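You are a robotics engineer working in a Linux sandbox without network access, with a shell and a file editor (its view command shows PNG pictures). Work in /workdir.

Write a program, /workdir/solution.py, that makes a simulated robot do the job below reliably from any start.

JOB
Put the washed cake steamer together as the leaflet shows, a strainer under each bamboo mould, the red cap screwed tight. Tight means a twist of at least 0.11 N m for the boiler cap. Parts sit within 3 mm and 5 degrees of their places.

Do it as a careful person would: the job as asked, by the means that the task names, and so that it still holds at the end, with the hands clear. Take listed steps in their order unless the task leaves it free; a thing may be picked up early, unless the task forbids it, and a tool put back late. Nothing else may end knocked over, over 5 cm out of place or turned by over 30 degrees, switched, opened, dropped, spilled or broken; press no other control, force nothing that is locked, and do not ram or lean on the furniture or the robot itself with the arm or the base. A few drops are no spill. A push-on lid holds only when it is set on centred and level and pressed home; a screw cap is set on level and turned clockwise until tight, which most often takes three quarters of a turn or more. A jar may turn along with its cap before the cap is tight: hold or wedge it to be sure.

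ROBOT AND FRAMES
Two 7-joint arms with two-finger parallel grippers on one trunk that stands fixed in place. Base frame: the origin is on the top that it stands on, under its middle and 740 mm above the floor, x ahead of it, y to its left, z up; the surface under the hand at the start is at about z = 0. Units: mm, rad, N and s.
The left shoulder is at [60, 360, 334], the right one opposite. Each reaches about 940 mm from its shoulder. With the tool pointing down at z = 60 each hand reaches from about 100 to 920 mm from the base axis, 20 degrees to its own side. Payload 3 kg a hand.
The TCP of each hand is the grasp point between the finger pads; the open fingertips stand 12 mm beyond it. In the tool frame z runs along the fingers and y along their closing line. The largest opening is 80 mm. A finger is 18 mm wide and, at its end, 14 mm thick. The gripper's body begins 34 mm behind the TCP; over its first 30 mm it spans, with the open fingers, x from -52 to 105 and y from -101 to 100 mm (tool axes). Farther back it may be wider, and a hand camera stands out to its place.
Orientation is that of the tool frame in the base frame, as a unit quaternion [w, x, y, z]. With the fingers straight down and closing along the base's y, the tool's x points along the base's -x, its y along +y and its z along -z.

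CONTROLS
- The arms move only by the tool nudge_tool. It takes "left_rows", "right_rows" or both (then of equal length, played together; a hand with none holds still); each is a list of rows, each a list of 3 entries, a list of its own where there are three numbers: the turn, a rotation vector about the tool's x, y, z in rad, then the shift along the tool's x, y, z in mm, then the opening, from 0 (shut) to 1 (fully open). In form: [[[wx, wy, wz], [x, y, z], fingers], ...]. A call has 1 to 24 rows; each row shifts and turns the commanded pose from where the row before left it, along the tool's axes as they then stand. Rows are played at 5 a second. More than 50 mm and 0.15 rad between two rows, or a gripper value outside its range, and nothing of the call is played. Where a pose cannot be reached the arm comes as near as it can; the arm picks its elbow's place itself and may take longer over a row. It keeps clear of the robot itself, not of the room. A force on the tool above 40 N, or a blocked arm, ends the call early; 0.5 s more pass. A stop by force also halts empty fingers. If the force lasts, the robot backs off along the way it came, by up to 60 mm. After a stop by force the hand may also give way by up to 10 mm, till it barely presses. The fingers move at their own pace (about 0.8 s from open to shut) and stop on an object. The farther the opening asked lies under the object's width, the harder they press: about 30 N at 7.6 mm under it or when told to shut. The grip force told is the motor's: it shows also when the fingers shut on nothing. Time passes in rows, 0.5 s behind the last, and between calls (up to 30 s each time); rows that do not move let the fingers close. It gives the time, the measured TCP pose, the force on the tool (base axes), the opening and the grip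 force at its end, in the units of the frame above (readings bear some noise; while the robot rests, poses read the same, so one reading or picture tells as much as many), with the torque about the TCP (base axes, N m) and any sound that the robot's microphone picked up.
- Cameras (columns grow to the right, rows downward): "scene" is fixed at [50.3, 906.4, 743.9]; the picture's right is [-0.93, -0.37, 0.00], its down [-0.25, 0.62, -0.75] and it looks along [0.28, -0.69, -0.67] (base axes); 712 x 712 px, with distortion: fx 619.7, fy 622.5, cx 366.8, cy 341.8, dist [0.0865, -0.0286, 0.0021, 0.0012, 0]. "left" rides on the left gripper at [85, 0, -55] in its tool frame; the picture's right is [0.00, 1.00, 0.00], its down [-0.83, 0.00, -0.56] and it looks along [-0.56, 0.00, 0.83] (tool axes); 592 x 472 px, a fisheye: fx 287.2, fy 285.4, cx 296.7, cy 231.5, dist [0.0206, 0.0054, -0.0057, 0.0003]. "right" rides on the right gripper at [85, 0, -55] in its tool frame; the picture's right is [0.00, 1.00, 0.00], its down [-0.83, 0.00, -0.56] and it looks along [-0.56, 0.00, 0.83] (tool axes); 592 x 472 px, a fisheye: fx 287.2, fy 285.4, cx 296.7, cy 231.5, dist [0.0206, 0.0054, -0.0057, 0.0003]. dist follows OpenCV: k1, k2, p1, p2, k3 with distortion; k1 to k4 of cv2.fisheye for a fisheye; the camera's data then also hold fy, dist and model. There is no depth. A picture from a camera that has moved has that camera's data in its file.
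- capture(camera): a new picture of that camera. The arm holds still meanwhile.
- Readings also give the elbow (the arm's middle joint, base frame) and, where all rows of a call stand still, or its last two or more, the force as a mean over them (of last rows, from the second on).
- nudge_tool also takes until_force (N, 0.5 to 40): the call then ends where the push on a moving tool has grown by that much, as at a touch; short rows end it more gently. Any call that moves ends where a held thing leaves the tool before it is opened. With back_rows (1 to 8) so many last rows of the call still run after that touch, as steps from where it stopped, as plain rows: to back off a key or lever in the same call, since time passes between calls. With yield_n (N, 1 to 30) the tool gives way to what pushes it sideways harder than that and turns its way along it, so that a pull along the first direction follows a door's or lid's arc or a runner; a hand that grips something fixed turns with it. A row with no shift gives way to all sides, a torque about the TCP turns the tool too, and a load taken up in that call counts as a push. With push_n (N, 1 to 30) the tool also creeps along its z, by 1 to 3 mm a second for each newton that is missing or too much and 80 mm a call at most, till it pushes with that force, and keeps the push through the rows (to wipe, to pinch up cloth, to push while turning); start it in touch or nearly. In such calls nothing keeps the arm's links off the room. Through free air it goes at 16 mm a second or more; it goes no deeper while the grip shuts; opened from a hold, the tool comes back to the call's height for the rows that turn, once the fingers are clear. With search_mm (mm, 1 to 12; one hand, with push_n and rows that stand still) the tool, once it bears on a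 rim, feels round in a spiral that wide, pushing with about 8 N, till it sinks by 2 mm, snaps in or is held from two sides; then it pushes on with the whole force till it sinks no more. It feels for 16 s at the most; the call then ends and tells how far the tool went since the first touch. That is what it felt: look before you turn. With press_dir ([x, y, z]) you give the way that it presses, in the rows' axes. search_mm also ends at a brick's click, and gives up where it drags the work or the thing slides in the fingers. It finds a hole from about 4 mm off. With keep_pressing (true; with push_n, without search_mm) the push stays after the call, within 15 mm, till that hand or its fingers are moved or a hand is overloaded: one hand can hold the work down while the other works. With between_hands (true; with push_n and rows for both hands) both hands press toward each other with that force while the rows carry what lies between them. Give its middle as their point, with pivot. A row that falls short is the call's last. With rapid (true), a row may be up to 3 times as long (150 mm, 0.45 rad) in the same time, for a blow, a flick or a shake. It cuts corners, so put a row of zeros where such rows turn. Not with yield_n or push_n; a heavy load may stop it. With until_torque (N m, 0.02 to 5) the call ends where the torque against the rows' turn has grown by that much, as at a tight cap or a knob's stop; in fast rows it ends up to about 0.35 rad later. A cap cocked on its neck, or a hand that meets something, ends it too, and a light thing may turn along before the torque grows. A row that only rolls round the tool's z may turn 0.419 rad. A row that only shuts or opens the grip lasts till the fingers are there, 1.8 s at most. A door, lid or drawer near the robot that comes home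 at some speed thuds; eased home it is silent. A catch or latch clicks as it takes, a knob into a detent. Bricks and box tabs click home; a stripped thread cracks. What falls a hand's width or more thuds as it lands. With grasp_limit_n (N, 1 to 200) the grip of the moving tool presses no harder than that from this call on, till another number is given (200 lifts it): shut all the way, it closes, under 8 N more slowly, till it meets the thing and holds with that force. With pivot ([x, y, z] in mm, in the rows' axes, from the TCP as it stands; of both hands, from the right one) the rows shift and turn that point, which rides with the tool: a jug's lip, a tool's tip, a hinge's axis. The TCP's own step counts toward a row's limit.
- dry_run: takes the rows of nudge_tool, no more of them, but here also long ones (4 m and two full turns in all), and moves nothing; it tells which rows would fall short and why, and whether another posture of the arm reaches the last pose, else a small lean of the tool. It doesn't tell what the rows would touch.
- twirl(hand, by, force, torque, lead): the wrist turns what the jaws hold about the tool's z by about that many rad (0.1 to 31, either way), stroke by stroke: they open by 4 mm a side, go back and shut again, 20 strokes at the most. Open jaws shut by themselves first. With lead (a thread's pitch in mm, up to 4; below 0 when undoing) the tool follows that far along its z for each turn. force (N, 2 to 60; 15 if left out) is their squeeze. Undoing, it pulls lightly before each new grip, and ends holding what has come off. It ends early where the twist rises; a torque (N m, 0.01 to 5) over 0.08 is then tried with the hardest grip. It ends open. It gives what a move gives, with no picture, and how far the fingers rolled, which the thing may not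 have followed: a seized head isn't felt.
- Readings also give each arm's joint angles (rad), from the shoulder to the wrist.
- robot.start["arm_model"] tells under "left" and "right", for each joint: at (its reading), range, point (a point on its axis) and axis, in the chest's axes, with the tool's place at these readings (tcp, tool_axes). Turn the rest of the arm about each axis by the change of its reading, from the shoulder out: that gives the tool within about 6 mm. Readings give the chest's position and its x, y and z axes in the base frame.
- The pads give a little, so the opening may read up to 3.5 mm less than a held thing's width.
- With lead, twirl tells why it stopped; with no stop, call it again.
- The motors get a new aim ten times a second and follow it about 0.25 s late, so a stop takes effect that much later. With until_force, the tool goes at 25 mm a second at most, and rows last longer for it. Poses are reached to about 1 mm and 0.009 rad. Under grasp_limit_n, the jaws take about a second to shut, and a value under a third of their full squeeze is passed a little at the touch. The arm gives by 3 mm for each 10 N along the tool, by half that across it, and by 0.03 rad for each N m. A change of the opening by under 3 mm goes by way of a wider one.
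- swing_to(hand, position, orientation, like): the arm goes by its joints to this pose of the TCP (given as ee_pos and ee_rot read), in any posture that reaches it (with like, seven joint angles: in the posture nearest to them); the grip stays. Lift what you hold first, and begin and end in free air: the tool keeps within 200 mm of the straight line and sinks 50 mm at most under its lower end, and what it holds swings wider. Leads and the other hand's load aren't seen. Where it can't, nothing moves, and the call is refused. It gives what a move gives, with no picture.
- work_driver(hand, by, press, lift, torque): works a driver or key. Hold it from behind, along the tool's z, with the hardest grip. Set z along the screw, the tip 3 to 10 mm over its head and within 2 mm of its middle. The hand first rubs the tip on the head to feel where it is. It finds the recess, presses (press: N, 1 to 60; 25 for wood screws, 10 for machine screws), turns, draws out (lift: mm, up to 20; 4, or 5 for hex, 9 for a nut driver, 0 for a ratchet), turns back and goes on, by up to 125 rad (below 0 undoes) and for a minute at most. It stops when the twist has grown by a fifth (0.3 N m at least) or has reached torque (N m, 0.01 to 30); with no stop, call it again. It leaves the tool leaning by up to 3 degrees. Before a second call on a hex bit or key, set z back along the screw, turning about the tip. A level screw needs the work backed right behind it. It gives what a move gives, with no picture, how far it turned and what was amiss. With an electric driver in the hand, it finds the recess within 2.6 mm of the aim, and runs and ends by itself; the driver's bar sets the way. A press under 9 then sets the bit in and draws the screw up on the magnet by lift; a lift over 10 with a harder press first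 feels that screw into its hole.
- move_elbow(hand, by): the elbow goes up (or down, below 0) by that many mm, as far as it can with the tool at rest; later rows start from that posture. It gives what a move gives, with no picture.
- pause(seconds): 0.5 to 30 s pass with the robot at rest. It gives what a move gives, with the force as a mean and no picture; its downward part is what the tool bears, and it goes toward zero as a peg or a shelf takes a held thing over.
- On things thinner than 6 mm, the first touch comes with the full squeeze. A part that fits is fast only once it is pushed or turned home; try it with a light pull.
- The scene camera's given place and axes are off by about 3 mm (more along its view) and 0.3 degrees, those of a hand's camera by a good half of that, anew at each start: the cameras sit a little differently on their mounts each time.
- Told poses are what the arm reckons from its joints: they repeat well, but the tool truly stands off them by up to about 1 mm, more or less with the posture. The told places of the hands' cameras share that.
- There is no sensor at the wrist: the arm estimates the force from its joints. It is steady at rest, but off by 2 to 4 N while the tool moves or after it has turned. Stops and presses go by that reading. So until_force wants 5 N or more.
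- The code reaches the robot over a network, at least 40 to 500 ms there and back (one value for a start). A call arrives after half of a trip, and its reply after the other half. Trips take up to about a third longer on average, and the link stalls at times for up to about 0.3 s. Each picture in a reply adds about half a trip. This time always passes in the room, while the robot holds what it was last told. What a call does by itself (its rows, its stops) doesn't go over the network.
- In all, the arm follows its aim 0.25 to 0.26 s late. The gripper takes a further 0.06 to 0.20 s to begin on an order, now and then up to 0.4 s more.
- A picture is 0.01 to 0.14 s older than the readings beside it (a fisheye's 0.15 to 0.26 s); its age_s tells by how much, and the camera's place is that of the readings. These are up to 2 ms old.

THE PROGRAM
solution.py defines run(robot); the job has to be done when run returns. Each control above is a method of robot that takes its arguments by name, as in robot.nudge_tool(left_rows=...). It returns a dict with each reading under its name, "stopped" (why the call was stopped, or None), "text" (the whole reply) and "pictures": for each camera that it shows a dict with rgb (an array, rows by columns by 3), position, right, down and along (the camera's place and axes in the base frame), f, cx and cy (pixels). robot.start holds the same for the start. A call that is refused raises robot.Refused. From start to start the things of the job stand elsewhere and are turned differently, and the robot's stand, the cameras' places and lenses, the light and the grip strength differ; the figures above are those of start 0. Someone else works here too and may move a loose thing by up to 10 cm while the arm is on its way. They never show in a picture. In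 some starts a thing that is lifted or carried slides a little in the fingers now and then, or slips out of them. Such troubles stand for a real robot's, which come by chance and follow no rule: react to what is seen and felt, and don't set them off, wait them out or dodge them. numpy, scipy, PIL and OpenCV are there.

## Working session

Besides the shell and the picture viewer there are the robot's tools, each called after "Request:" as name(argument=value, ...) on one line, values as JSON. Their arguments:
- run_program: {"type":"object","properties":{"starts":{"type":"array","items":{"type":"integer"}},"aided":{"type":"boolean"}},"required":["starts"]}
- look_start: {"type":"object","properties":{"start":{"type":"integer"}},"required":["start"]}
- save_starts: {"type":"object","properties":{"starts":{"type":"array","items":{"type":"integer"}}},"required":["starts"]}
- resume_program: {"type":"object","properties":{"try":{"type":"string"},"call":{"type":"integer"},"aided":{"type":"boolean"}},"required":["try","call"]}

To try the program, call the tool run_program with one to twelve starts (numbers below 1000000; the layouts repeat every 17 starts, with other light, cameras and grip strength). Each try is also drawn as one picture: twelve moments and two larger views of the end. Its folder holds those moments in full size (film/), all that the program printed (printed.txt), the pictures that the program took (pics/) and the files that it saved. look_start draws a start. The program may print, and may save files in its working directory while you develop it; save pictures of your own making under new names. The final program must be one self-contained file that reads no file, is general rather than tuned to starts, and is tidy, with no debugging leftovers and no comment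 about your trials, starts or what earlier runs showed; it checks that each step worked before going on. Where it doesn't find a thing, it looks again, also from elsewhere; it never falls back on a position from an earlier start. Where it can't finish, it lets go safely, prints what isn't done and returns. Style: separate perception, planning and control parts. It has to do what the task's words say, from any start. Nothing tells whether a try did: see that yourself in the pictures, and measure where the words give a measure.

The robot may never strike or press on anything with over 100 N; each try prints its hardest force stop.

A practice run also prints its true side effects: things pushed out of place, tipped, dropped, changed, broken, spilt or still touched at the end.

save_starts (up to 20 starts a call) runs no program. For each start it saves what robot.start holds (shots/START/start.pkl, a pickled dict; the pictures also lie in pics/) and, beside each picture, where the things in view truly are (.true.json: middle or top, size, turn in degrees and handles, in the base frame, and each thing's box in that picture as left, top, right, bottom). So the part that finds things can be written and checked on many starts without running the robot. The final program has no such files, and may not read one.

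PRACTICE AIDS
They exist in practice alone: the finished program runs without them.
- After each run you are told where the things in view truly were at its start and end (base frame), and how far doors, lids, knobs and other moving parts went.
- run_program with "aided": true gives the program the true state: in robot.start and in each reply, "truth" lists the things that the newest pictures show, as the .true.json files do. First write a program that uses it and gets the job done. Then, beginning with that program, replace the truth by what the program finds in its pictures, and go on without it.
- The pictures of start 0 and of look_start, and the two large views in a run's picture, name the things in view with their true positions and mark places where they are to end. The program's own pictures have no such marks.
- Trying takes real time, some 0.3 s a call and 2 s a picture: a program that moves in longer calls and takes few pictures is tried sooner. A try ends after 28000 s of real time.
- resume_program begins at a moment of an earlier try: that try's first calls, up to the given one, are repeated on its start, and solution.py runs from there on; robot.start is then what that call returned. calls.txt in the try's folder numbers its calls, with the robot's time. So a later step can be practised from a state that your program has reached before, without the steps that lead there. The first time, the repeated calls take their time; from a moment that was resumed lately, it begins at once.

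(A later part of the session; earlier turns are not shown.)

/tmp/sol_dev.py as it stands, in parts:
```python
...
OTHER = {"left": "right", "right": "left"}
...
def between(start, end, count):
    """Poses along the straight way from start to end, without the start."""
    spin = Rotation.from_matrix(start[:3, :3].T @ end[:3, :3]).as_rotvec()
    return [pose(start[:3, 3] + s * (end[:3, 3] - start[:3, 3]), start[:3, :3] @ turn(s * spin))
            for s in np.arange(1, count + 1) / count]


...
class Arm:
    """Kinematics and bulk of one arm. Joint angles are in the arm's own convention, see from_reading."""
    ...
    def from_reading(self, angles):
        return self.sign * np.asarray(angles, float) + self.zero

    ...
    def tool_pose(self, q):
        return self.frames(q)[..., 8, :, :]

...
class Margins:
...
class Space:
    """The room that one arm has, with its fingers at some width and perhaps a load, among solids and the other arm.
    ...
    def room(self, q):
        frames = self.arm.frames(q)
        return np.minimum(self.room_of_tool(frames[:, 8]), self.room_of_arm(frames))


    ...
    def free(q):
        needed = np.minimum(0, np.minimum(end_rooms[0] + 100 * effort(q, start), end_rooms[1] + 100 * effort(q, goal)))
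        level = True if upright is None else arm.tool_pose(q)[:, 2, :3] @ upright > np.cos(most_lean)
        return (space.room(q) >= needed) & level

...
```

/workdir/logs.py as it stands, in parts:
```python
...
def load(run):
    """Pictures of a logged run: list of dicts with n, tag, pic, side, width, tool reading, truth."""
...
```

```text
  #273 t482 take/back_out nudge r 5 rows  [195.9, -563.9, 109.3] w44.1 F[-1.9, 1.4, -0.3] head pan, tilt: [-0.255, 1.059]
  #274 t484 take/back_out nudge r 6 rows  [196.1, -563.5, 169.0] w44.1 F[-1.6, 0.6, 0.4] head pan, tilt: [-0.255, 1.059]
  #275 t0 put/check_load captu r  
    held [197.0, -564.0, 147.0] 23.0 0 [109.0, 184.0]
    in hand off by [-0.99  0.32 -0.68] tilt 0
  #276 t487 put/go swing r dq0.042 [429.5, -213.3, 219.8] w44.1 F[-1.0, 0.1, 2.2] head pan, tilt: [-0.255, 1.059]
  #277 t0 put/check_load captu r  
    held [430.0, -213.0, 197.0] 37.0 0 [160.0, 235.0]
    in hand off by [-0.29  0.66 -0.36] tilt 0
  #278 t489 put/enter nudge r 4 rows  [378.8, -198.6, 220.4] w44.1 F[-0.7, -0.7, 2.7] head pan, tilt: [-0.255, 1.059]
  #279 t491 put/enter nudge r 4 rows  [378.1, -198.8, 188.8] w44.1 F[-0.9, 0.0, 0.5] head pan, tilt: [-0.255, 1.059]
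  #280 t0 put/check_load captu r  
    held [379.0, -199.0, 167.0] 37.0 0 [129.0, 204.0]
    in hand off by [-0.77  0.33 -0.76] tilt 0
  #281 t492 do/put nudge r 1 rows  [378.6, -198.6, 183.9] w44.1 F[-2.1, 0.7, 2.6] head pan, tilt: [-0.255, 1.059]
  #282 t495 do/put nudge r 12 rows {'until_force': 6} [377.6, -198.9, 159.9] w44.1 F[2.0, -1.7, -1.6] head pan, tilt: [-0.255, 1.059] | stopped in row 12 (right hand): the force on the tool changed by as much as was asked; the commanded pose now lies on the row's line, as far along as the tool got
touch at 0.00022832152447449516
  #283 t0 do/put captu r  
    held [293.0, -198.0, 138.0] 128.0 0 [100.0, 175.0]
    held [378.0, -199.0, 138.0] 37.0 0 [100.0, 175.0]
  #284 t496 do/put nudge r 1 rows  [377.6, -198.9, 159.8] w58.0 F[2.0, -1.0, -2.1] head pan, tilt: [-0.255, 1.059]
  #285 t498 do/put nudge r 4 rows  [378.0, -198.6, 219.8] w58.0 F[0.6, 0.1, -1.7] head pan, tilt: [-0.255, 1.059]
  #286 t499 put/back_out nudge r 4 rows  [430.0, -212.2, 219.0] w58.0 F[-0.1, 0.6, -0.6] head pan, tilt: [-0.255, 1.059]
  #287 t0 do/put captu r  
    at bamboo mould [378.0, -199.0, 138.0] 37.0 0 [100.0, 175.0]
  #288 t501 look_over/go swing r dq0.025 [374.3, -174.8, 266.6] w58.0 F[1.6, -0.8, -1.7] head pan, tilt: [-0.255, 1.059]
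  #289 t0 run/look_over captu r  
  #290 t503 look_over/go swing r dq0.013 [335.5, -135.7, 266.8] w58.0 F[2.1, -3.2, -0.9] head pan, tilt: [-0.255, 1.059]
  #291 t0 run/look_over captu r  
  #292 t506 run/rest swing r dq0.003 [379.9, -360.5, 599.9] w58.0 F[0.6, 0.7, 0.1] head pan, tilt: [-0.255, 1.059]

start 46: the program ran to its end; ended at 480 s after 297 calls; force stops 0; side effects: none; picture: runs/013_start46/film.png
truly, at the start (base frame, mm): nozzle plate middle [412.0, 193.0, 26.0], turned -7.0 degrees; steam strainer middle [128.0, 155.0, 10.0], turned 138.0 degrees; bamboo mould middle [427.0, -385.0, 42.0], turned -119.0 degrees; steam strainer middle [423.0, 66.0, 14.0], turned -73.0 degrees; bamboo mould middle [410.0, -515.0, 42.0], turned -46.0 degrees; steam strainer middle [203.0, -193.0, 10.0], turned -79.0 degrees; bamboo mould middle [333.0, -386.0, 42.0], turned -177.0 degrees; steam strainer middle [124.0, -104.0, 10.0], turned 103.0 degrees; bamboo mould middle [219.0, -365.0, 42.0], turned 148.0 degrees; boiler cap middle [194.0, -451.0, 13.0], turned 167.0 degrees; steamer leaflet middle [655.0, -159.0, 133.0], turned -94.0 degrees; mould tray middle [335.0, -497.0, 7.0], turned -90.0 degrees; steamer boiler middle [335.0, -175.0, 57.0], turned -90.0 degrees; nozzle tray middle [355.0, 145.0, 7.0], turned -90.0 degrees
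truly, at the end (base frame, mm): nozzle plate middle [334.0, -141.0, 109.0], turned -90.0 degrees; steam strainer middle [292.0, -199.0, 110.0], turned 157.0 degrees; bamboo mould middle [291.0, -83.0, 138.0], turned -44.0 degrees; steam strainer middle [292.0, -83.0, 110.0], turned -112.0 degrees; bamboo mould middle [376.0, -82.0, 138.0], turned -16.0 degrees; steam strainer middle [376.0, -82.0, 110.0], turned -120.0 degrees; bamboo mould middle [292.0, -199.0, 138.0], turned -68.0 degrees; steam strainer middle [376.0, -199.0, 110.0], turned 149.0 degrees; bamboo mould middle [377.0, -200.0, 138.0], turned 105.0 degrees; boiler cap middle [334.0, -275.0, 111.0], turned -178.0 degrees
t bamboo mould [219.0, -365.0, 42.0] 148.0 0 [4.0, 79.0]
  #273 t447 do/take nudge l 10 rows {'until_force': 10} [218.3, -364.8, 64.1] w58.3 F[-0.3, 0.6, 0.7] 
  #274 t449 take/grip nudge l 1 rows  [218.5, -364.8, 64.2] w43.1 F[-0.4, 0.3, 0.4] 
  #275 t450 take/back_out nudge l 5 rows  [218.4, -364.8, 108.9] w43.1 F[-1.5, -0.2, -1.8] 
  #276 t453 take/back_out nudge l 10 rows  [293.7, -367.2, 168.2] w43.1 F[-2.4, -0.7, -2.3] 
  #277 t0 put/check_load captu l  
    held [294.0, -367.0, 146.0] 148.0 0 [108.0, 183.0]
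    in hand off by [-0.09 -0.46  0.04] tilt 0
  #278 t454 put/go swing l dq0.002 [294.9, -367.0, 208.7] w43.1 F[-1.4, -0.8, -1.2] 
  #279 t456 put/go swing l dq0.042 [354.5, -186.0, 280.1] w43.1 F[-1.5, -0.1, -1.0] 
  #280 t457 put/go swing l dq0.050 [354.1, -186.2, 240.7] w43.1 F[-1.2, -0.9, -0.1] 
  #281 t0 put/check_load captu l  
    held [354.0, -186.0, 218.0] 105.0 0 [180.0, 255.0]
    in hand off by [-0.32 -0.43  0.68] tilt 0
  #282 t458 put/enter nudge l 3 rows  [376.3, -198.2, 219.7] w43.1 F[-1.5, -0.3, -0.4] 
  #283 t460 put/enter nudge l 4 rows  [375.9, -198.4, 189.2] w43.1 F[-0.4, -1.3, -0.1] 
  #284 t0 put/check_load captu l  
    held [376.0, -198.0, 167.0] 105.0 0 [129.0, 205.0]
    in hand off by [-0.45 -0.7   0.19] tilt 0
  #285 t461 do/put nudge l 1 rows  [376.2, -199.0, 184.3] w43.1 F[-1.2, -0.6, 1.2] 
  #286 t464 do/put nudge l 12 rows {'until_force': 6} [376.7, -199.5, 160.3] w43.1 F[0.8, -0.2, -1.6] stopped in row 12 (left hand): the force on the tool changed by as much as was asked; the commanded pose now lies on the row's line, as far along as the tool got
touch at 0.09951389969151592
  #287 t0 do/put captu l  
    held [377.0, -200.0, 138.0] 105.0 0 [100.0, 175.0]
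  #288 t465 do/put nudge l 1 rows  [376.7, -199.6, 160.3] w58.0 F[0.5, -0.8, -1.9] 
  #289 t466 do/put nudge l 4 rows  [376.3, -199.2, 220.0] w58.0 F[-0.2, 0.5, -2.5] 
  #290 t468 put/back_out nudge l 3 rows  [354.9, -186.4, 239.5] w58.0 F[0.8, -0.8, -2.1] 
  #291 t0 do/put captu l  
    at bamboo mould [377.0, -200.0, 138.0] 105.0 0 [100.0, 175.0]
  #292 t473 look_over/go swing l dq0.015 [373.9, -175.2, 266.6] w58.0 F[-0.9, -0.7, -2.4] 
  #293 t0 run/look_over captu l  
  #294 t476 go/rest swing l dq0.005 [379.3, 360.4, 600.1] w58.0 F[1.1, -0.2, -2.5] 
  #295 t478 look_over/go swing r dq0.010 [334.8, -135.6, 266.4] w58.0 F[-0.5, -3.1, -5.5] 
  #296 t0 run/look_over captu r  
  #297 t480 run/rest swing r dq0.044 [379.8, -360.3, 599.5] w58.0 F[-0.8, -0.9, -3.3]

start 47: the program ran to its end; ended at 0 s after 1 calls; force stops 0; side effects: none; picture: runs/013_start47/film.png
truly, at the start (base frame, mm): nozzle plate middle [403.0, 180.0, 26.0], turned 109.0 degrees; steam strainer middle [232.0, 359.0, 10.0], turned 95.0 degrees; bamboo mould middle [392.0, -588.0, 42.0], turned -37.0 degrees; steam strainer middle [494.0, 28.0, 14.0], turned 172.0 degrees; bamboo mould middle [476.0, -290.0, 38.0], turned 71.0 degrees; steam strainer middle [217.0, -105.0, 10.0], turned 30.0 degrees; bamboo mould middle [258.0, -441.0, 42.0], turned -180.0 degrees; steam strainer middle [317.0, 11.0, 14.0], turned 80.0 degrees; bamboo mould middle [211.0, -580.0, 42.0], turned -35.0 degrees; boiler cap middle [150.0, -99.0, 9.0], turned 24.0 degrees; steamer leaflet middle [658.0, -176.0, 133.0], turned -91.0 degrees; mould tray middle [319.0, -517.0, 7.0], turned -98.0 degrees; steamer boiler middle [335.0, -175.0, 57.0], turned -90.0 degrees; nozzle tray middle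 [355.0, 145.0, 7.0], turned -90.0 degrees
truly, at the end (base frame, mm): nozzle plate middle [403.0, 180.0, 26.0], turned 109.0 degrees; steam strainer middle [232.0, 359.0, 10.0], turned 95.0 degrees; bamboo mould middle [392.0, -588.0, 42.0], turned -37.0 degrees; steam strainer middle [494.0, 28.0, 14.0], turned 172.0 degrees; bamboo mould middle [476.0, -290.0, 38.0], turned 71.0 degrees; steam strainer middle [217.0, -105.0, 10.0], turned 30.0 degrees; bamboo mould middle [258.0, -441.0, 42.0], turned -180.0 degrees; steam strainer middle [317.0, 11.0, 14.0], turned 80.0 degrees; bamboo mould middle [211.0, -580.0, 42.0], turned -35.0 degrees; boiler cap middle [150.0, -99.0, 9.0], turned 24.0 degrees; steamer leaflet middle [658.0, -176.0, 133.0], turned -91.0 degrees; mould tray middle [319.0, -517.0, 7.0], turned -98.0 degrees; steamer boiler middle [335.0, -175.0, 57.0], turned -90.0 degrees; nozzle tray middle [355.0, 145.0, 7.0], turned -90.0 degrees
  #- nudge_tool REFUSED 1.0025 is not a number from 0 to 1 {'left_rows': [[[0.0, 0.0, 0.0], [0.0, 0.0, -14.0], 1.0025], [[0.0, 0.0, 0.0], [0.0, 0.0, -14.0], 1.0025], [[0.0, 0.0, 0.0], [0.0, 0.0, -14.0], 1.0025], [[0.0, 0.0, 0.0], [0.0, 0.0, -14.0], 1.0025], [[0.0, 0.0, 0.0], [0.0, 0.0, -14.0], 1.0025]]}
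Traceback (most recent call last):
  File "solution.py", line 1264, in run
    try: _run(Spy(robot))
         ~~~~^^^^^^^^^^^^
  File "solution.py", line 1162, in run
    Job(robot).run()
    ~~~~~~~~~~~~~~^^
  File "solution.py", line 1129, in run
    self.survey()
    ~~~~~~~~~~~^^
  File "solution.py", line 992, in survey
    hand.move(shifted(hand.pose, 70 * UP))
    ~~~~~~~~~^^^^^^^^^^^^^^^^^^^^^^^^^^^^^
  File "solution.py", line 846, in move
    self.nudge(self.rows_through(poses[first:first + 24]), **({"until_force": until_force} if until_force else {}))
    ~~~~~~~~~~^^^^^^^^^^^^^^^^^^^^^^^^^^^^^^^^^^^^^^^^^^^^^^^^^^^^^^^^^^^^^^^^^^^^^^^^^^^^^^^^^^^^^^^^^^^^^^^^^^^^^
  File "solution.py", line 833, in nudge
    self.read(self.robot.nudge_tool(**{self.side + "_rows": rows}, **options))
              ~~~~~~~~~~~~~~~~~~~~~^^^^^^^^^^^^^^^^^^^^^^^^^^^^^^^^^^^^^^^^^^
  File "solution.py", line 1246, in call
    try: reply = getattr(self._r, name)(**kw)
                 ~~~~~~~~~~~~~~~~~~~~~~^^^^^^
Refused: 1.0025 is not a number from 0 to 1

start 48: the program ran to its end; ended at 498 s after 295 calls; force stops 0; side effects: none; picture: runs/013_start48/film.png
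truly, at the start (base frame, mm): nozzle plate middle [414.0, 369.0, 26.0], turned -74.0 degrees; steam strainer middle [226.0, 442.0, 14.0], turned -34.0 degrees; bamboo mould middle [497.0, -193.0, 42.0], turned -92.0 degrees; steam strainer middle [251.0, 549.0, 10.0], turned -172.0 degrees; bamboo mould middle [236.0, -370.0, 42.0], turned -111.0 degrees; steam strainer middle [214.0, 384.0, 14.0], turned 127.0 degrees; bamboo mould middle [406.0, -275.0, 42.0], turned -16.0 degrees; steam strainer middle [195.0, 242.0, 14.0], turned -55.0 degrees; bamboo mould middle [497.0, -407.0, 42.0], turned -31.0 degrees; boiler cap middle [422.0, -407.0, 13.0], turned -6.0 degrees; steamer leaflet middle [659.0, 42.0, 133.0], turned -86.0 degrees; mould tray middle [347.0, -291.0, 7.0], turned -91.0 degrees; steamer boiler middle [335.0, 25.0, 57.0], turned -90.0 degrees
truly, at the end (base frame, mm): nozzle plate middle [335.0, 60.0, 109.0], turned 89.0 degrees; steam strainer middle [293.0, 3.0, 110.0], turned -173.0 degrees; bamboo mould middle [376.0, 1.0, 138.0], turned -68.0 degrees; steam strainer middle [377.0, 1.0, 110.0], turned 142.0 degrees; bamboo mould middle [293.0, 117.0, 138.0], turned 105.0 degrees; steam strainer middle [377.0, 117.0, 110.0], turned 156.0 degrees; bamboo mould middle [377.0, 117.0, 138.0], turned -68.0 degrees; steam strainer middle [294.0, 118.0, 110.0], turned -75.0 degrees; bamboo mould middle [293.0, 3.0, 138.0], turned 127.0 degrees; boiler cap middle [333.0, -76.0, 111.0], turned -35.0 degrees
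7] w58.2 F[1.7, -0.2, 2.0] 
  #268 t0 do/take captu l  
    at bamboo mould [236.0, -370.0, 42.0] -111.0 0 [4.0, 79.0]
  #269 t466 do/take nudge l 10 rows {'until_force': 10} [236.1, -369.7, 65.0] w58.2 F[-1.5, 0.4, -0.9] 
  #270 t468 take/grip nudge l 1 rows  [236.3, -369.5, 64.5] w44.2 F[-0.9, 1.9, 1.4] 
  #271 t470 take/back_out nudge l 5 rows  [236.3, -369.8, 108.3] w44.2 F[-0.6, 0.2, -3.5] 
  #272 t472 take/back_out nudge l 9 rows  [294.1, -372.5, 168.9] w44.2 F[-0.9, 0.3, -0.7] 
  #273 t0 put/check_load captu l  
    held [294.0, -372.0, 146.0] -111.0 0 [109.0, 184.0]
    in hand off by [-0.15  0.67 -0.8 ] tilt 0
  #274 t476 put/go swing l dq0.005 [274.8, 73.4, 300.8] w44.2 F[-3.7, -0.4, -2.1] 
  #275 t477 put/go swing l dq0.010 [275.4, 73.5, 221.0] w44.2 F[-3.3, 0.5, -2.1] 
  #276 t0 put/check_load captu l  
    held [275.0, 73.0, 199.0] 105.0 0 [161.0, 236.0]
    in hand off by [-0.49  0.1  -0.89] tilt 0
  #277 t479 put/enter nudge l 4 rows  [294.1, 118.4, 221.0] w44.2 F[-1.7, 0.0, -1.3] 
  #278 t480 put/enter nudge l 4 rows  [294.1, 118.4, 189.4] w44.2 F[-3.4, -0.7, -0.6] 
  #279 t0 put/check_load captu l  
    held [294.0, 118.0, 167.0] 105.0 0 [130.0, 205.0]
    in hand off by [-0.1   0.53 -1.36] tilt 0
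  #280 t481 do/put nudge l 1 rows  [294.3, 118.1, 184.5] w44.2 F[-2.8, 1.5, -0.9] 
  #281 t484 do/put nudge l 12 rows {'until_force': 6} [293.7, 117.6, 159.9] w44.2 F[0.3, -3.1, 1.4] stopped in row 12 (left hand): the force on the tool changed by as much as was asked; the commanded pose now lies on the row's line, as far along as the tool got
touch at -0.6005112937749857
  #282 t0 do/put captu l  
    held [293.0, 117.0, 138.0] 105.0 0 [100.0, 175.0]
    held [377.0, 117.0, 138.0] -68.0 0 [100.0, 175.0]
  #283 t486 do/put nudge l 1 rows  [293.7, 117.6, 159.8] w58.2 F[0.8, -3.0, 0.7] 
  #284 t487 do/put nudge l 5 rows  [293.7, 118.4, 220.1] w58.2 F[0.8, -2.3, -0.3] 
  #285 t488 put/back_out nudge l 4 rows  [274.2, 73.3, 220.7] w58.2 F[-0.1, -1.9, -0.4] 
  #286 t0 do/put captu l  
    at bamboo mould [293.0, 117.0, 138.0] 105.0 0 [100.0, 175.0]
  #287 t491 go/rest swing l dq0.010 [379.3, 360.4, 600.1] w58.2 F[2.7, -2.0, -0.8] 
  #288 t493 look_over/go swing r dq0.006 [374.0, 24.6, 266.4] w58.2 F[1.5, 0.1, -0.5] 
  #289 t0 run/look_over captu r  
  #290 t495 look_over/go swing r dq0.022 [334.9, 63.3, 267.5] w58.2 F[2.3, 0.1, 0.8] 
  #291 t0 run/look_over captu r  
  #292 t498 run/rest swing r dq0.004 [379.5, -360.3, 600.1] w58.2 F[2.4, -0.3, -0.4]
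```

```bash
cd /workdir; export OMP_NUM_THREADS=1 OPENBLAS_NUM_THREADS=1; for r in runs/013_start*; do echo "== $r"; grep -n "TROUBLE\|MOVED\|TILT\|felt in\|SKIP" $r/printed.txt | cut -c1-170 | head -8; grep -c REFUSED $r/printed.txt; grep "in hand off" $r/printed.txt | python3 -c "
import sys,re,numpy as np
for l in sys.stdin:
    v=np.array(re.search(r'\[(.*)\]',l).group(1).split(),float); t=int(l.split()[-1])
    if np.abs(v).max()>2 or t>1: print('   ',l.strip())
"; done
```

```text
== runs/013_start34
158:    MOVED strainer [222. 593.   0.] -> [144.0, 540.0, 10.0] 0
0
== runs/013_start35
256:felt in to [-0.88 -5.61 -1.5 ]
264:TROUBLE the right arm fell short: out of reach
266:    MOVED strainer [139.  21.   0.] -> [291.0, 115.0, 110.0] 0
0
== runs/013_start36
0
    in hand off by [-2.99  0.79 25.74] tilt 0
== runs/013_start37
149:TROUBLE no way to bring the strainer to its place
25
    in hand off by [-1.58  0.22  7.74] tilt 0
== runs/013_start40
0
== runs/013_start41
236:    MOVED strainer [115. 143.   0.] -> [35.0, 122.0, 10.0] 0
280:TROUBLE no way to bring the strainer to its place
25
== runs/013_start42
0
    in hand off by [ 2.7  -0.59  2.02] tilt 0
== runs/013_start44
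183:TROUBLE no way to bring the strainer to its place
20
    in hand off by [-0.03  0.2   4.2 ] tilt 0
== runs/013_start45
0
== runs/013_start46
183:felt in to [-2.1  -1.29 -0.5 ]
0
    in hand off by [-1.92  0.53  4.94] tilt 4
    in hand off by [-0.17  0.01  0.52] tilt 4
== runs/013_start47
1
== runs/013_start48
221:felt in to [-0.46 -0.22 -0.1 ]
265:felt in to [-0.63 -0.03  0.02]
3
```

```bash
cd /workdir && export OMP_NUM_THREADS=1 OPENBLAS_NUM_THREADS=1; cat > m11.py <<'E'
import pickle,glob,re,numpy as np
np.set_printoptions(precision=2,suppress=True,linewidth=200)
for run in sorted(glob.glob('runs/013*')):
    L=pickle.load(open(run+'/log.pkl','rb')); by={n:r for n,_,_,r,_ in L}
    n=0; shown=0; lastn=None
    for l in open(run+'/printed.txt'):
        m=re.match(r'  #(\d+) ',l)
        if m: n=int(m.group(1))
        if 'swing_to REFUSED' in l:
            kw=eval(l[l.index('{'):]); k=n
            while 'left_ee_pos' not in by[k]: k-=1
            if lastn!=n: print(run,n,'FROM',kw['hand'],np.array(by[k][kw['hand']+'_joint angles']),by[k][kw['hand']+'_ee_pos']); shown=0
            lastn=n; shown+=1
            if shown<5: print('     to',np.array(kw['like']),np.array(kw['position']),l[21:l.index('{')])
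E
python3 m11.py
```

```text
runs/013_start37 93 FROM left [ 0.29 -0.07 -0.69  2.68  2.46 -0.46  1.66] [280.0, 560.6, 161.6]
     to [ 0.5   0.07 -0.32  2.44  1.32  0.26  1.07] [594.79 297.91 210.3 ]  it found no way there; nothing moved 
     to [ 0.49  0.07 -0.31  2.44  1.32  0.26  1.07] [594.9  297.86 210.25]  it found no way there; nothing moved 
     to [ 0.49  0.07 -0.31  2.44  1.32  0.26  1.07] [594.9  297.86 210.25]  it found no way there; nothing moved 
     to [ 0.49  0.07 -0.31  2.44  1.32  0.26  1.07] [594.9  297.86 210.25]  it found no way there; nothing moved 
runs/013_start37 95 FROM left [ 0.29 -0.07 -0.69  2.68  2.46 -0.46  1.66] [280.0, 560.6, 161.6]
     to [ 0.25 -0.08 -0.38  2.35  1.42  0.41  1.44] [630.27 430.2  323.34]  it found no way there; nothing moved 
     to [ 0.24  0.16 -0.45  2.54  0.69  0.25  1.98] [536.91 494.49 141.59]  it found no way there; nothing moved 
     to [ 0.29 -0.07 -0.41  2.28  1.34  0.55  1.17] [650.2  398.69 351.33]  it found no way there; nothing moved 
     to [ 0.18 -0.11 -0.36  2.46  1.45  0.28  1.56] [586.43 480.68 287.35]  it found no way there; nothing moved 
runs/013_start41 186 FROM left [ 1.02 -0.21  0.    2.95 -2.67 -0.27  1.64] [110.2, 158.5, 129.3]
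     to [ 1.04  0.47  0.01  1.86 -0.09  0.68  0.46] [ 396.81 -214.49  177.5 ]  it found no way there; nothing moved 
     to [ 1.04  0.47  0.01  1.86 -0.09  0.68  0.46] [ 396.81 -214.49  177.5 ]  it found no way there; nothing moved 
     to [ 1.04  0.47  0.01  1.86 -0.09  0.68  0.46] [ 396.81 -214.49  177.5 ]  it found no way there; nothing moved 
     to [ 1.04  0.47  0.01  1.86 -0.09  0.68  0.46] [ 396.81 -214.49  177.5 ]  it found no way there; nothing moved 
runs/013_start41 188 FROM left [ 1.02 -0.21  0.    2.95 -2.67 -0.27  1.64] [110.2, 158.5, 129.3]
     to [ 0.75 -0.11  0.02  2.59 -1.45  0.01  0.76] [349.86 -39.06 249.46]  it found no way there; nothing moved 
     to [ 0.59 -0.19 -0.18  2.64 -1.48  0.32  1.19] [483.6  150.35 242.79]  it found no way there; nothing moved 
     to [ 0.73 -0.21 -0.04  2.68 -1.39  0.26  0.61] [393.66  43.01 237.32]  it found no way there; nothing moved 
     to [ 0.48  0.42  0.33  2.05 -0.59  0.65  0.53] [500.92 -65.72 153.5 ]  it found no way there; nothing moved 
runs/013_start44 116 FROM left [ 0.4   0.02 -0.45  2.8   2.44 -0.42 -0.88] [272.1, 478.1, 126.6]
     to [ 0.51 -0.03 -0.03  2.7   1.45  0.15 -1.5 ] [465.61 213.79 156.4 ]  it found no way there; nothing moved 
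     to [ 0.51 -0.03 -0.03  2.7   1.45  0.15 -1.5 ] [465.61 213.79 156.4 ]  it found no way there; nothing moved 
     to [ 0.51 -0.03 -0.03  2.7   1.45  0.15 -1.5 ] [465.61 213.79 156.4 ]  it found no way there; nothing moved 
     to [ 0.51 -0.03 -0.03  2.7   1.45  0.15 -1.5 ] [465.61 213.79 156.4 ]  it found no way there; nothing moved 
runs/013_start48 117 FROM left [ 1.35  0.79 -1.67  2.8   0.78  1.32 -0.57] [268.1, 468.6, 126.3]
     to [ 1.49 -0.01 -0.27  1.97 -0.32  1.64 -0.57] [279.26 -45.19 366.3 ]  it found no way there; nothing moved 
     to [ 1.49 -0.01 -0.27  1.97 -0.32  1.64 -0.57] [279.26 -45.19 366.3 ]  it found no way there; nothing moved 
     to [ 1.49 -0.01 -0.27  1.97 -0.32  1.64 -0.57] [279.26 -45.19 366.3 ]  it found no way there; nothing moved 
```

```bash
cd /workdir && export OMP_NUM_THREADS=1 OPENBLAS_NUM_THREADS=1; cat > m12.py <<'E'
import pickle,glob,re,numpy as np,build
S=build.load(); globals().update({k:v for k,v in S.__dict__.items() if not k.startswith('__')})
np.set_printoptions(precision=2,suppress=True,linewidth=200)
for run,n0,to in (('013_start37',93,[0.5,0.07,-0.32,2.44,1.32,0.26,1.07]),('013_start41',186,[1.04,0.47,0.01,1.86,-0.09,0.68,0.46]),('013_start44',116,[0.51,-0.03,-0.03,2.7,1.45,0.15,-1.5]),('013_start48',117,[1.49,-0.01,-0.27,1.97,-0.32,1.64,-0.57])):
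    L=pickle.load(open(f'runs/{run}/log.pkl','rb')); st=L[0][3]; arm=Arm('left',st['arm_model']['left'],np.array(st['chest position']))
    print(run)
    for n,name,kw,r,tag in L:
        if n0-16<n<=n0+4 and 'left_ee_pos' in r and (name=='swing_to' or n==n0-1): print('  ',n,name,kw.get('hand'),np.array(r['left_joint angles']),r['left_ee_pos'], np.array(kw.get('like',[])))
        if n<=n0 and 'left_ee_pos' in r: q0=arm.from_reading(r['left_joint angles'])
    q1=arm.from_reading(to); line=q0+np.linspace(0,1,9)[:,None]*(q1-q0)
    sp=Space(arm,[],np.array([[0,-2000,0,1.]]),31,Margins(0,0,0,-100,0)); sp.AMPLE=200
    T=arm.tool_pose(line)
    for k in range(9): print('     ',T[k,:3,3],T[k,:3,2],'room',sp.room(line[k:k+1]))
E
python3 m12.py
```

```text
013_start37
   79 swing_to right [ 0.03 -0.3  -0.02  1.66 -0.    2.29  0.01] [379.7, 359.7, 600.0] [ 0.02 -0.3  -0.02  1.65 -0.    2.29  0.01]
   80 swing_to left [ 0.13 -0.1  -0.33  2.17  1.25  1.    0.84] [643.1, 355.2, 422.7] [ 0.19 -0.1  -0.39  2.17  1.25  0.99  0.84]
   81 swing_to left [ 0.07 -0.01 -0.36  2.43  1.88  0.34  1.25] [572.6, 527.2, 242.7] [ 0.28 -0.01 -0.57  2.43  1.87  0.34  1.25]
   82 swing_to left [ 0.34  0.08 -0.72  2.71  2.43 -0.3   1.76] [279.9, 559.8, 122.3] [ 0.36  0.09 -0.75  2.69  2.5  -0.3   1.67]
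   93 swing_to left [ 0.29 -0.07 -0.69  2.68  2.46 -0.46  1.66] [280.0, 560.6, 161.6] [ 0.31 -0.07 -0.7   2.68  2.46 -0.46  1.66]
      [280.48 560.7  162.04] [ 0.03  0.27 -0.96] room [77.83]
      [331.6  567.49 166.8 ] [ 0.17  0.31 -0.94] room [92.78]
      [385.33 561.45 173.72] [ 0.3   0.29 -0.91] room [96.4]
      [438.35 542.15 181.81] [ 0.42  0.24 -0.88] room [99.97]
      [487.33 510.17 190.07] [ 0.5   0.15 -0.85] room [103.48]
      [529.3  467.06 197.63] [ 0.56  0.04 -0.83] room [106.93]
      [561.87 415.14 203.77] [ 0.57 -0.09 -0.82] room [109.]
      [583.41 357.32 207.99] [ 0.54 -0.21 -0.81] room [109.]
      [593.2  296.78 210.  ] [ 0.47 -0.32 -0.82] room [109.]
013_start41
   171 swing_to right [ 0.03 -0.3  -0.02  1.66 -0.01  2.29  0.01] [380.1, 360.0, 600.1] [ 0.7  -0.03  0.02  2.02  0.11  1.44  0.53]
   172 swing_to right [ 0.03 -0.3  -0.02  1.66 -0.01  2.29  0.01] [380.2, 359.9, 600.1] [ 0.02 -0.3  -0.02  1.65 -0.    2.29  0.01]
   173 swing_to left [ 0.54 -0.22  0.12  2.29 -1.33  0.97  0.81] [560.2, 121.5, 437.8] [ 0.59 -0.22  0.07  2.28 -1.34  0.98  0.82]
   174 swing_to left [ 0.87 -0.18  0.12  2.6  -2.    0.33  1.21] [315.2, -50.0, 250.0] [ 0.87 -0.18  0.12  2.6  -2.01  0.33  1.22]
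   175 swing_to left [ 1.12 -0.14  0.18  2.92 -2.66 -0.33  1.59] [46.8, 164.0, 122.4] [ 1.15 -0.13  0.17  2.91 -2.67 -0.33  1.62]
   186 swing_to left [ 1.02 -0.21  0.    2.95 -2.67 -0.27  1.64] [110.2, 158.5, 129.3] [ 1.13 -0.21 -0.08  2.94 -2.74 -0.26  1.74]
      [110.11 158.7  129.54] [-0.01 -0.21 -0.98] room [24.]
      [143.37  63.77 142.02] [ 0.09 -0.35 -0.93] room [73.15]
      [191.   -18.35 159.92] [ 0.22 -0.42 -0.88] room [90.08]
      [246.23 -82.64 178.67] [ 0.35 -0.42 -0.84] room [105.66]
      [ 301.19 -128.14  193.54] [ 0.44 -0.35 -0.82] room [109.]
      [ 348.27 -157.78  201.01] [ 0.47 -0.25 -0.84] room [109.]
      [ 381.55 -177.43  199.84] [ 0.42 -0.16 -0.89] room [109.]
      [ 397.69 -194.36  191.59] [ 0.3  -0.09 -0.95] room [109.]
      [ 396.5  -215.33  180.5 ] [ 0.11 -0.09 -0.99] room [109.]
013_start44
   105 swing_to left [ 0.39  0.08 -0.02  2.56  1.26  0.17 -0.09] [529.2, 231.8, 160.2] [ 0.54  0.08 -0.17  2.56  1.27  0.18 -0.09]
   106 swing_to left [ 0.44  0.02 -0.48  2.81  2.43 -0.42 -0.87] [272.2, 477.5, 126.3] [ 0.52  0.02 -0.56  2.8   2.44 -0.42 -0.88]
   115 nudge_tool None [ 0.4   0.02 -0.45  2.8   2.44 -0.42 -0.88] [272.1, 478.1, 126.6] []
      [272.2  478.1  126.41] [-0.02  0.27 -0.96] room [30.41]
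      [311.64 469.04 125.5 ] [ 0.1   0.26 -0.96] room [59.04]
      [350.14 451.15 126.5 ] [ 0.21  0.21 -0.96] room [77.75]
      [385.62 424.87 129.19] [ 0.29  0.14 -0.95] room [79.34]
      [416.16 391.11 133.29] [ 0.36  0.05 -0.93] room [80.92]
      [440.17 351.22 138.46] [ 0.39 -0.05 -0.92] room [82.5]
      [456.48 306.88 144.31] [ 0.39 -0.15 -0.91] room [84.06]
      [464.36 259.99 150.45] [ 0.37 -0.25 -0.9 ] room [85.62]
      [463.61 212.56 156.49] [ 0.32 -0.33 -0.89] room [87.16]
013_start48
   104 swing_to left [0.39 0.04 0.2  1.75 0.4  1.73 0.83] [426.6, 12.7, 437.4] [0.4  0.04 0.19 1.75 0.4  1.73 0.83]
   105 swing_to left [ 0.92  0.46 -0.81  2.27  0.56  1.59  0.12] [390.5, 257.3, 132.5] [ 0.92  0.46 -0.81  2.27  0.56  1.6   0.12]
   106 swing_to left [ 1.45  0.87 -1.83  2.79  0.72  1.46 -0.58] [267.8, 468.5, 166.2] [ 1.44  0.88 -1.82  2.79  0.72  1.46 -0.59]
   107 swing_to left [ 1.35  0.81 -1.66  2.8   0.79  1.33 -0.58] [267.6, 468.7, 126.1] [ 1.34  0.83 -1.65  2.79  0.81  1.35 -0.6 ]
   116 nudge_tool None [ 1.35  0.79 -1.67  2.8   0.78  1.32 -0.57] [268.1, 468.6, 126.3] []
   118 swing_to left [ 1.33  0.1  -0.5   2.08 -0.38  1.36 -0.74] [438.0, 45.3, 285.3] [ 1.39  0.1  -0.55  2.08 -0.38  1.36 -0.74]
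   119 swing_to left [ 1.47  0.23 -0.28  2.19 -0.29  1.2  -0.49] [278.7, -45.0, 176.3] [ 1.46  0.23 -0.27  2.19 -0.29  1.19 -0.49]
      [267.95 468.65 126.4 ] [-0.44 -0.29 -0.85] room [53.62]
      [288.94 418.67 116.53] [-0.63 -0.21 -0.75] room [72.59]
      [307.89 362.52 114.18] [-0.75 -0.06 -0.66] room [97.51]
      [323.98 300.1  121.01] [-0.78  0.14 -0.61] room [103.45]
      [335.5  231.69 139.06] [-0.72  0.34 -0.61] room [109.]
      [339.85 158.65 170.78] [-0.57  0.5  -0.65] room [109.]
      [333.9   84.13 218.5 ] [-0.36  0.59 -0.72] room [109.]
      [314.61  13.4  283.79] [-0.11  0.59 -0.8 ] room [109.]
      [279.84 -46.38 366.6 ] [ 0.15  0.5  -0.85] room [109.]
```

```bash
cd /workdir && sed -n 236,275p runs/013_start35/printed.txt | cut -c1-250; echo; grep -n -B12 -A12 "25.74" runs/013_start36/printed.txt | cut -c1-160; grep -n -B8 -A22 "4.94" runs/013_start46/printed.txt | cut -c1-160
```

```text
    in hand off by [-0.02 -0.57 -0.5 ] tilt 0
  #166 t340 put/go swing r dq0.071 [267.6, 123.6, 177.0] w31.1 F[0.7, 0.1, -1.1] 
  #167 t0 put/check_load captu r  
    held [375.0, 119.0, 110.0] -135.0 0 [100.0, 119.0]
    held [267.0, 124.0, 170.0] 164.0 0 [160.0, 179.0]
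    in hand off by [-0.46 -0.38  0.1 ] tilt 0
  #168 t341 put/enter nudge r 2 rows  [292.6, 119.5, 176.7] w31.1 F[0.4, 0.0, -0.4] 
  #169 t343 put/enter nudge r 4 rows  [292.3, 120.1, 142.1] w31.1 F[-0.4, 0.9, -0.1] 
  #170 t0 put/check_load captu r  
    held [375.0, 119.0, 110.0] -135.0 0 [100.0, 119.0]
    held [292.0, 121.0, 135.0] 164.0 0 [125.0, 144.0]
    in hand off by [-0.24 -0.89  0.2 ] tilt 0
  #171 t344 do/put nudge r 1 rows  [292.4, 120.2, 137.1] w31.1 F[1.2, 0.9, -0.8] 
  #172 t346 do/put nudge r 11 rows {'until_force': 6} [292.5, 120.0, 125.6] w31.1 F[-0.7, -0.3, -0.3] stopped in row 7 (right hand): the force on the tool changed by as much as was asked; the commanded pose now lies on the row's line, as far along as
touch at 8.699665429521716
  #173 t0 do/put captu r  
    held [375.0, 119.0, 110.0] -135.0 0 [100.0, 119.0]
    held [292.0, 120.0, 118.0] 164.0 0 [109.0, 128.0]
    held [374.0, 3.0, 110.0] 127.0 0 [100.0, 119.0]
  #174 t364 do/put nudge r 3 rows {'push_n': 10, 'search_mm': 4, 'press_dir': [-0.001703118949149591, 0.004136717823610111, 0.9999899934256804]} [291.3, 114.1, 115.4] w30.6 F[2.9, 11.4, 7.3] the right tool went since the first touch: [-1.2, -5.9, -1.
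felt in to [-0.88 -5.61 -1.5 ]
  #175 t0 do/put captu r  
    held [375.0, 115.0, 110.0] -135.0 0 [100.0, 119.0]
    held [291.0, 115.0, 110.0] 159.0 0 [100.0, 119.0]
    held [375.0, 0.0, 110.0] 127.0 0 [100.0, 119.0]
    BOILER now [332.0, 23.0, 57.0] -91.0
  #176 t366 do/put nudge r 1 rows  [291.2, 114.2, 115.2] w44.6 F[-1.4, 0.6, -0.9] 
  #177 t368 do/put nudge r 5 rows  [289.8, 110.2, 173.0] w44.6 F[-2.1, -0.3, -1.4] 
TROUBLE the right arm fell short: out of reach
  #178 t0 run/recover captu r  
    MOVED strainer [139.  21.   0.] -> [291.0, 115.0, 110.0] 0
  #179 t369 run/recover nudge r 1 rows  [290.1, 110.2, 173.0] w56.6 F[-1.7, 0.2, -1.4] 
  #180 t370 recover/back_out nudge r 2 rows  [267.9, 123.4, 176.6] w56.6 F[-1.7, -2.0, -0.3] 
  #181 t0 run/recover captu r  
  #182 t0 run/run captu s  
  #183 t375 look_over/go swing r dq0.021 [359.3, -277.0, 277.0] w56.6 F[-4.3, 1.4, -3.2] 
  #184 t0 recover/look_over captu r  
  #185 t377 look_over/go swing r dq0.029 [359.0, 23.4, 276.9] w56.6 F[-3.1, 0.1, -2.5] 
  #186 t0 recover/look_over captu r  
  #187 t380 go/rest swing r dq0.003 [380.2, -360.0, 600.0] w56.6 F[-3.7, 1.3, -2.3] 

295-    at bamboo mould [385.0, -438.0, 42.0] -86.0 0 [4.0, 79.0]
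296-  #204 t0 run/do dry_r r  every row is in reach
297-  #205 t392 take/enter nudge r 4 rows  [385.1, -438.4, 108.7] w58.2 F[-0.7, 0.7, 1.4] 
298-  #206 t393 take/enter nudge r 1 rows  [384.9, -438.5, 103.5] w58.2 F[-1.6, 1.1, 1.4] 
299-  #207 t0 do/take captu r  
300-    at bamboo mould [385.0, -438.0, 42.0] -86.0 0 [4.0, 79.0]
301-  #208 t397 do/take nudge r 10 rows {'until_force': 10} [384.5, -437.9, 63.7] w58.2 F[0.6, -0.4, -1.3] 
302-  #209 t398 take/grip nudge r 1 rows  [384.5, -437.9, 63.6] w44.2 F[0.4, 0.0, -1.0] 
303-  #210 t401 take/back_out nudge r 5 rows  [383.9, -437.4, 108.3] w42.6 F[-0.3, -0.3, -0.5] 
304-  #211 t403 take/back_out nudge r 6 rows  [384.1, -438.1, 168.5] w42.6 F[-0.3, -0.4, -1.5] 
305-  #212 t0 put/check_load captu r  
306-    held [384.0, -437.0, 121.0] -92.0 0 [83.0, 159.0]
307:    in hand off by [-2.99  0.79 25.74] tilt 0
308-  #213 t406 put/go swing r dq0.036 [311.0, -72.3, 325.4] w42.6 F[-2.7, 1.5, 2.2] 
309-  #214 t407 put/go swing r dq0.043 [312.1, -73.0, 245.3] w42.6 F[-2.5, 2.0, 1.2] 
310-  #215 t0 put/check_load captu r  
311-    held [311.0, -73.0, 198.0] -21.0 1 [160.0, 236.0]
312-    in hand off by [ 0.77 -0.49 -0.6 ] tilt 1
313-  #216 t409 put/enter nudge r 3 rows  [292.6, -97.1, 245.7] w42.6 F[-2.2, 2.4, 1.9] 
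314-  #217 t410 put/enter nudge r 4 rows  [293.2, -97.0, 214.1] w42.6 F[-2.5, 1.8, 0.6] 
315-  #218 t0 put/check_load captu r  
316-    held [292.0, -97.0, 167.0] -21.0 1 [129.0, 205.0]
317-    in hand off by [ 0.79 -0.27 -0.8 ] tilt 1
318-  #219 t412 do/put nudge r 1 rows  [292.5, -97.9, 208.9] w42.6 F[-2.4, 1.4, 0.5] 
319-  #220 t415 do/put nudge r 12 rows {'until_force': 6} [293.2, -97.0, 184.9] w42.6 F[-0.2, -0.1, 1.7] stopped in row 12 (right hand): the force on the tool c
27-  #24 t32 take/back_out nudge r 5 rows  [197.7, -453.6, 65.3] w35.6 F[0.4, -0.5, -0.4] 
28-  #25 t35 take/back_out nudge r 10 rows  [254.6, -491.3, 125.5] w35.6 F[0.6, -0.8, -1.2] 
29-  #26 t0 put/check_load captu r  
30-    held [250.0, -488.0, 119.0] 167.0 0 [110.0, 128.0]
31-    in hand off by [0.71 0.28 0.45] tilt 0
32-  #27 t37 put/go swing r dq0.021 [398.1, -275.2, 184.5] w35.0 F[-0.3, -1.5, -1.9] 
33-  #28 t0 put/check_load captu r  
34-    held [391.0, -275.0, 173.0] -165.0 4 [162.0, 184.0]
35:    in hand off by [-1.92  0.53  4.94] tilt 4
36-  #29 t39 put/enter nudge r 4 rows  [341.6, -274.9, 188.7] w35.0 F[0.6, -2.5, -0.8] 
37-  #30 t41 put/enter nudge r 5 rows  [342.3, -275.3, 144.0] w35.0 F[1.4, -2.4, -1.6] 
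38-  #31 t0 put/check_load captu r  
39-    held [335.0, -275.0, 132.0] -165.0 4 [122.0, 143.0]
40-    in hand off by [-0.17  0.01  0.52] tilt 4
41-  #32 t42 do/put nudge r 1 rows  [342.2, -275.3, 139.4] w35.0 F[0.0, -3.0, -1.6] 
42-  #33 t44 do/put nudge r 7 rows {'until_force': 6} [342.2, -275.2, 129.6] w35.0 F[2.3, 1.3, -3.8] stopped in row 6 (right hand): the force on the tool change
43-touch at 0.0957471458128083
44-  #34 t0 do/put captu r  
45-    held [334.0, -275.0, 118.0] -165.0 0 [109.0, 127.0]
46-  #35 t45 do/put nudge r 1 rows  [342.4, -274.9, 130.6] w49.9 F[1.1, 1.4, 0.1] 
47-  #36 t46 do/put nudge r 4 rows  [341.3, -274.8, 190.3] w49.9 F[0.4, 1.5, 0.2] 
48-  #37 t48 put/back_out nudge r 4 rows  [397.2, -274.4, 186.4] w49.9 F[0.0, 0.6, 0.6] 
49-  #38 t0 do/put captu r  
50-    at boiler cap [335.0, -275.0, 118.0] -165.0 0 [109.0, 127.0]
51-  #39 t49 do/screw nudge l 1 rows  [380.0, 360.4, 599.5] w49.9 F[-2.2, -2.0, -0.7] 
52-  #40 t51 go/rest swing r dq0.031 [380.3, -360.3, 599.5] w49.9 F[0.9, 1.8, 0.4] 
53-  #41 t53 screw/go swing l dq0.031 [522.4, 54.9, 414.4] w49.9 F[-1.6, -0.2, -1.0] 
54-  #42 t55 screw/go swing l dq0.025 [335.0, -275.4, 184.3] w49.9 F[-1.2, 0.5, 0.5] 
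55-  #43 t0 do/screw captu l  
56-    at boiler cap [335.0, -275.0, 118.0] -165.0 0 [109.0, 127.0]
57-  #44 t56 screw/enter nudge l 1 rows  [335.0, -275.2, 184.8] w49.9 F[-1.6, 0.6, -0.4] 
```

```bash
cd /workdir && export OMP_NUM_THREADS=1 OPENBLAS_NUM_THREADS=1; cat > m13.py <<'E'
import pickle,glob,re,numpy as np,build
S=build.load(); globals().update({k:v for k,v in S.__dict__.items() if not k.startswith('__')})
np.set_printoptions(precision=2,suppress=True,linewidth=200)
def feats(arm,q0,q1):
    line=q0+np.linspace(0,1,21)[:,None]*(q1-q0); T=arm.tool_pose(line); B=np.array([T[0]]+between(T[0],T[-1],20))
    zdev=np.degrees(np.arccos(np.clip((T[:,:3,2]*B[:,:3,2]).sum(1),-1,1))).max()
    tilt=np.degrees(np.arccos(-T[:,2,2])); up=T[0,2,:3]; lean_=np.degrees(np.arccos(np.clip(T[:,2,:3]@up,-1,1)))
    return [zdev,tilt.max()-max(tilt[0],tilt[-1]),tilt.max(),lean_.max(),lean_.max()-lean_[-1],min(T[0,2,3],T[-1,2,3])-T[:,2,3].min(),T[:,2,3].min(),np.linalg.norm(T[:,:3,3]-B[:,:3,3],axis=1).max(),(np.pi-q0[5])*(np.pi-q1[5])<0]
ok=[];bad=[];free=[]
for run in sorted(glob.glob('runs/01[23]*')):
    L=pickle.load(open(run+'/log.pkl','rb')); st=L[0][3]; arms={h:Arm(h,st['arm_model'][h],np.array(st['chest position'])) for h in OTHER}
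    last=st; by={}
    for n,name,kw,r,tag in L:
        if name=='swing_to':
            h=kw['hand']; a=arms[h]; f=feats(a,a.from_reading(last[h+'_joint angles']),a.from_reading(r[h+'_joint angles']))
            (ok if last[h+'_gripper_force']>5 else free).append(f+[r['time']-last['time'],int(run[-2:]),n])
        if 'left_ee_pos' in r: last=r
        by[n]=last
    n=0
    for l in open(run+'/printed.txt'):
        m=re.match(r'  #(\d+) ',l)
        if m: n=int(m.group(1))
        if 'swing_to REFUSED' in l:
            kw=eval(l[l.index('{'):]); h=kw['hand']; a=arms[h]; bad.append(feats(a,a.from_reading(by[n][h+'_joint angles']),a.from_reading(kw['like'])))
ok=np.array(ok,float);bad=np.unique(np.round(np.array(bad,float)),axis=0);free=np.array(free,float)
print('zdev, tiltover, tiltmax, lean, leanover, sink, minz, dev, flip')
print(len(ok),'loaded max',ok.max(0),'min',ok.min(0)); print(ok[np.argsort(-ok[:,0])[:6]]); print(ok[np.argsort(-ok[:,1])[:5]]); print('flip',ok[ok[:,8]>0]); print('free',free.max(0), free[free[:,8]>0]); print(bad)
E
python3 m13.py
```

```text
zdev, tiltover, tiltmax, lean, leanover, sink, minz, dev, flip
193 loaded max [ 20.18  16.23  57.38  21.59  20.46  11.84 244.86 112.03   0.     6.    48.   362.  ] min [  0.     0.     0.08   0.     0.     0.   114.56   0.     0.     0.8   22.    25.  ]
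[[ 20.18   0.    31.9   20.69  20.46   0.   169.11  49.59   0.     4.3   48.   274.  ]
 [ 17.23  16.23  48.13  18.59  18.2   11.84 114.56 101.03   0.     4.6   48.   118.  ]
 [ 16.43   4.73  12.9   16.07  15.93   0.   168.7   53.17   0.     4.3   35.   308.  ]
 [ 14.64   0.     7.96  14.9   14.6    0.   168.61  65.02   0.     4.6   40.   241.  ]
 [ 12.4    0.    24.18  11.89  11.77   0.   169.04  36.55   0.     4.3   36.   239.  ]
 [ 11.99   0.     7.95   4.28   4.24   0.   168.    49.01   0.     5.5   42.   265.  ]]
[[ 17.23  16.23  48.13  18.59  18.2   11.84 114.56 101.03   0.     4.6   48.   118.  ]
 [ 11.25  11.19  11.37  11.34  11.07   1.65 120.07  58.43   0.     3.1   42.   167.  ]
 [ 10.79   6.06  13.93  11.51  11.37   0.   125.81 100.2    0.     3.8   45.   148.  ]
 [ 16.43   4.73  12.9   16.07  15.93   0.   168.7   53.17   0.     4.3   35.   308.  ]
 [  4.3    4.18   4.38   4.23   3.9    0.   182.25  40.35   0.     3.2   26.    83.  ]]
flip []
free [ 29.86  10.46  73.81  80.1   18.04  18.83 495.66 128.94   1.     8.6   48.   379.  ] [[  2.75   0.    50.    34.56   0.     0.   122.47  37.79   1.     2.1   37.    82.  ]
 [  6.05   0.    51.84  48.17   0.     0.   122.75  58.61   1.     2.1   41.   175.  ]
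 [  9.39   0.    27.14  29.77   0.     0.27 125.97  72.65   1.     2.5   44.   106.  ]]
[[  1.   2.  35.  26.   0.   0. 162. 112.   1.]
 [  2.   0.  27.  12.   0.   0. 126.  66.   1.]
 [  2.   0.  27.  12.   0.   1. 126.  67.   1.]
 [  2.   1.  36.  25.   0.   0. 162. 107.   1.]
 [  3.   0.  27.  12.   0.   1. 125.  82.   1.]
 [  3.   0.  27.  12.   0.   1. 125.  84.   1.]
 [  3.   0.  35.  20.   0.   0. 162.  86.   1.]
 [  3.   0.  40.  26.   0.   0. 126.  86.   1.]
 [  3.   1.  35.  21.   0.   0. 162.  96.   1.]
 [  4.   0.  38.  27.   0.   0. 130.  47.   1.]
 [  4.   0.  39.  23.   0.   0. 126. 102.   1.]
 [  4.   0.  43.  30.   0.   0. 126.  99.   1.]
 [  4.   0.  54.  39.   0.   0. 162.  81.   1.]
 [  5.   0.  34.  19.   0.   0. 126.  95.   1.]
 [  5.   0.  46.  31.   0.   0. 162.  61.   1.]
 [  5.   0.  51.  35.   0.   0. 162.  80.   1.]
 [  5.   0.  54.  38.   0.   0. 162.  96.   1.]
 [  8.   0.  38.  28.   0.   0. 130.  66.   1.]
 [  8.   0.  40.  29.   0.   0. 130.  90.   1.]
 [  9.   0.  38.  29.   0.   0. 130.  64.   1.]
 [ 13.  13.  29.  13.  10.   0. 142.  85.   1.]
 [ 22.  19.  33.  23.  16.   0. 130. 112.   1.]
 [ 22.  21.  53.  24.  24.  12. 114. 127.   0.]
 [ 25.  23.  34.  23.  17.   0. 130. 121.   1.]
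 [ 26.  22.  34.  23.  17.   0. 130. 117.   1.]
 [ 26.  22.  34.  23.  17.   0. 130. 118.   1.]]
```

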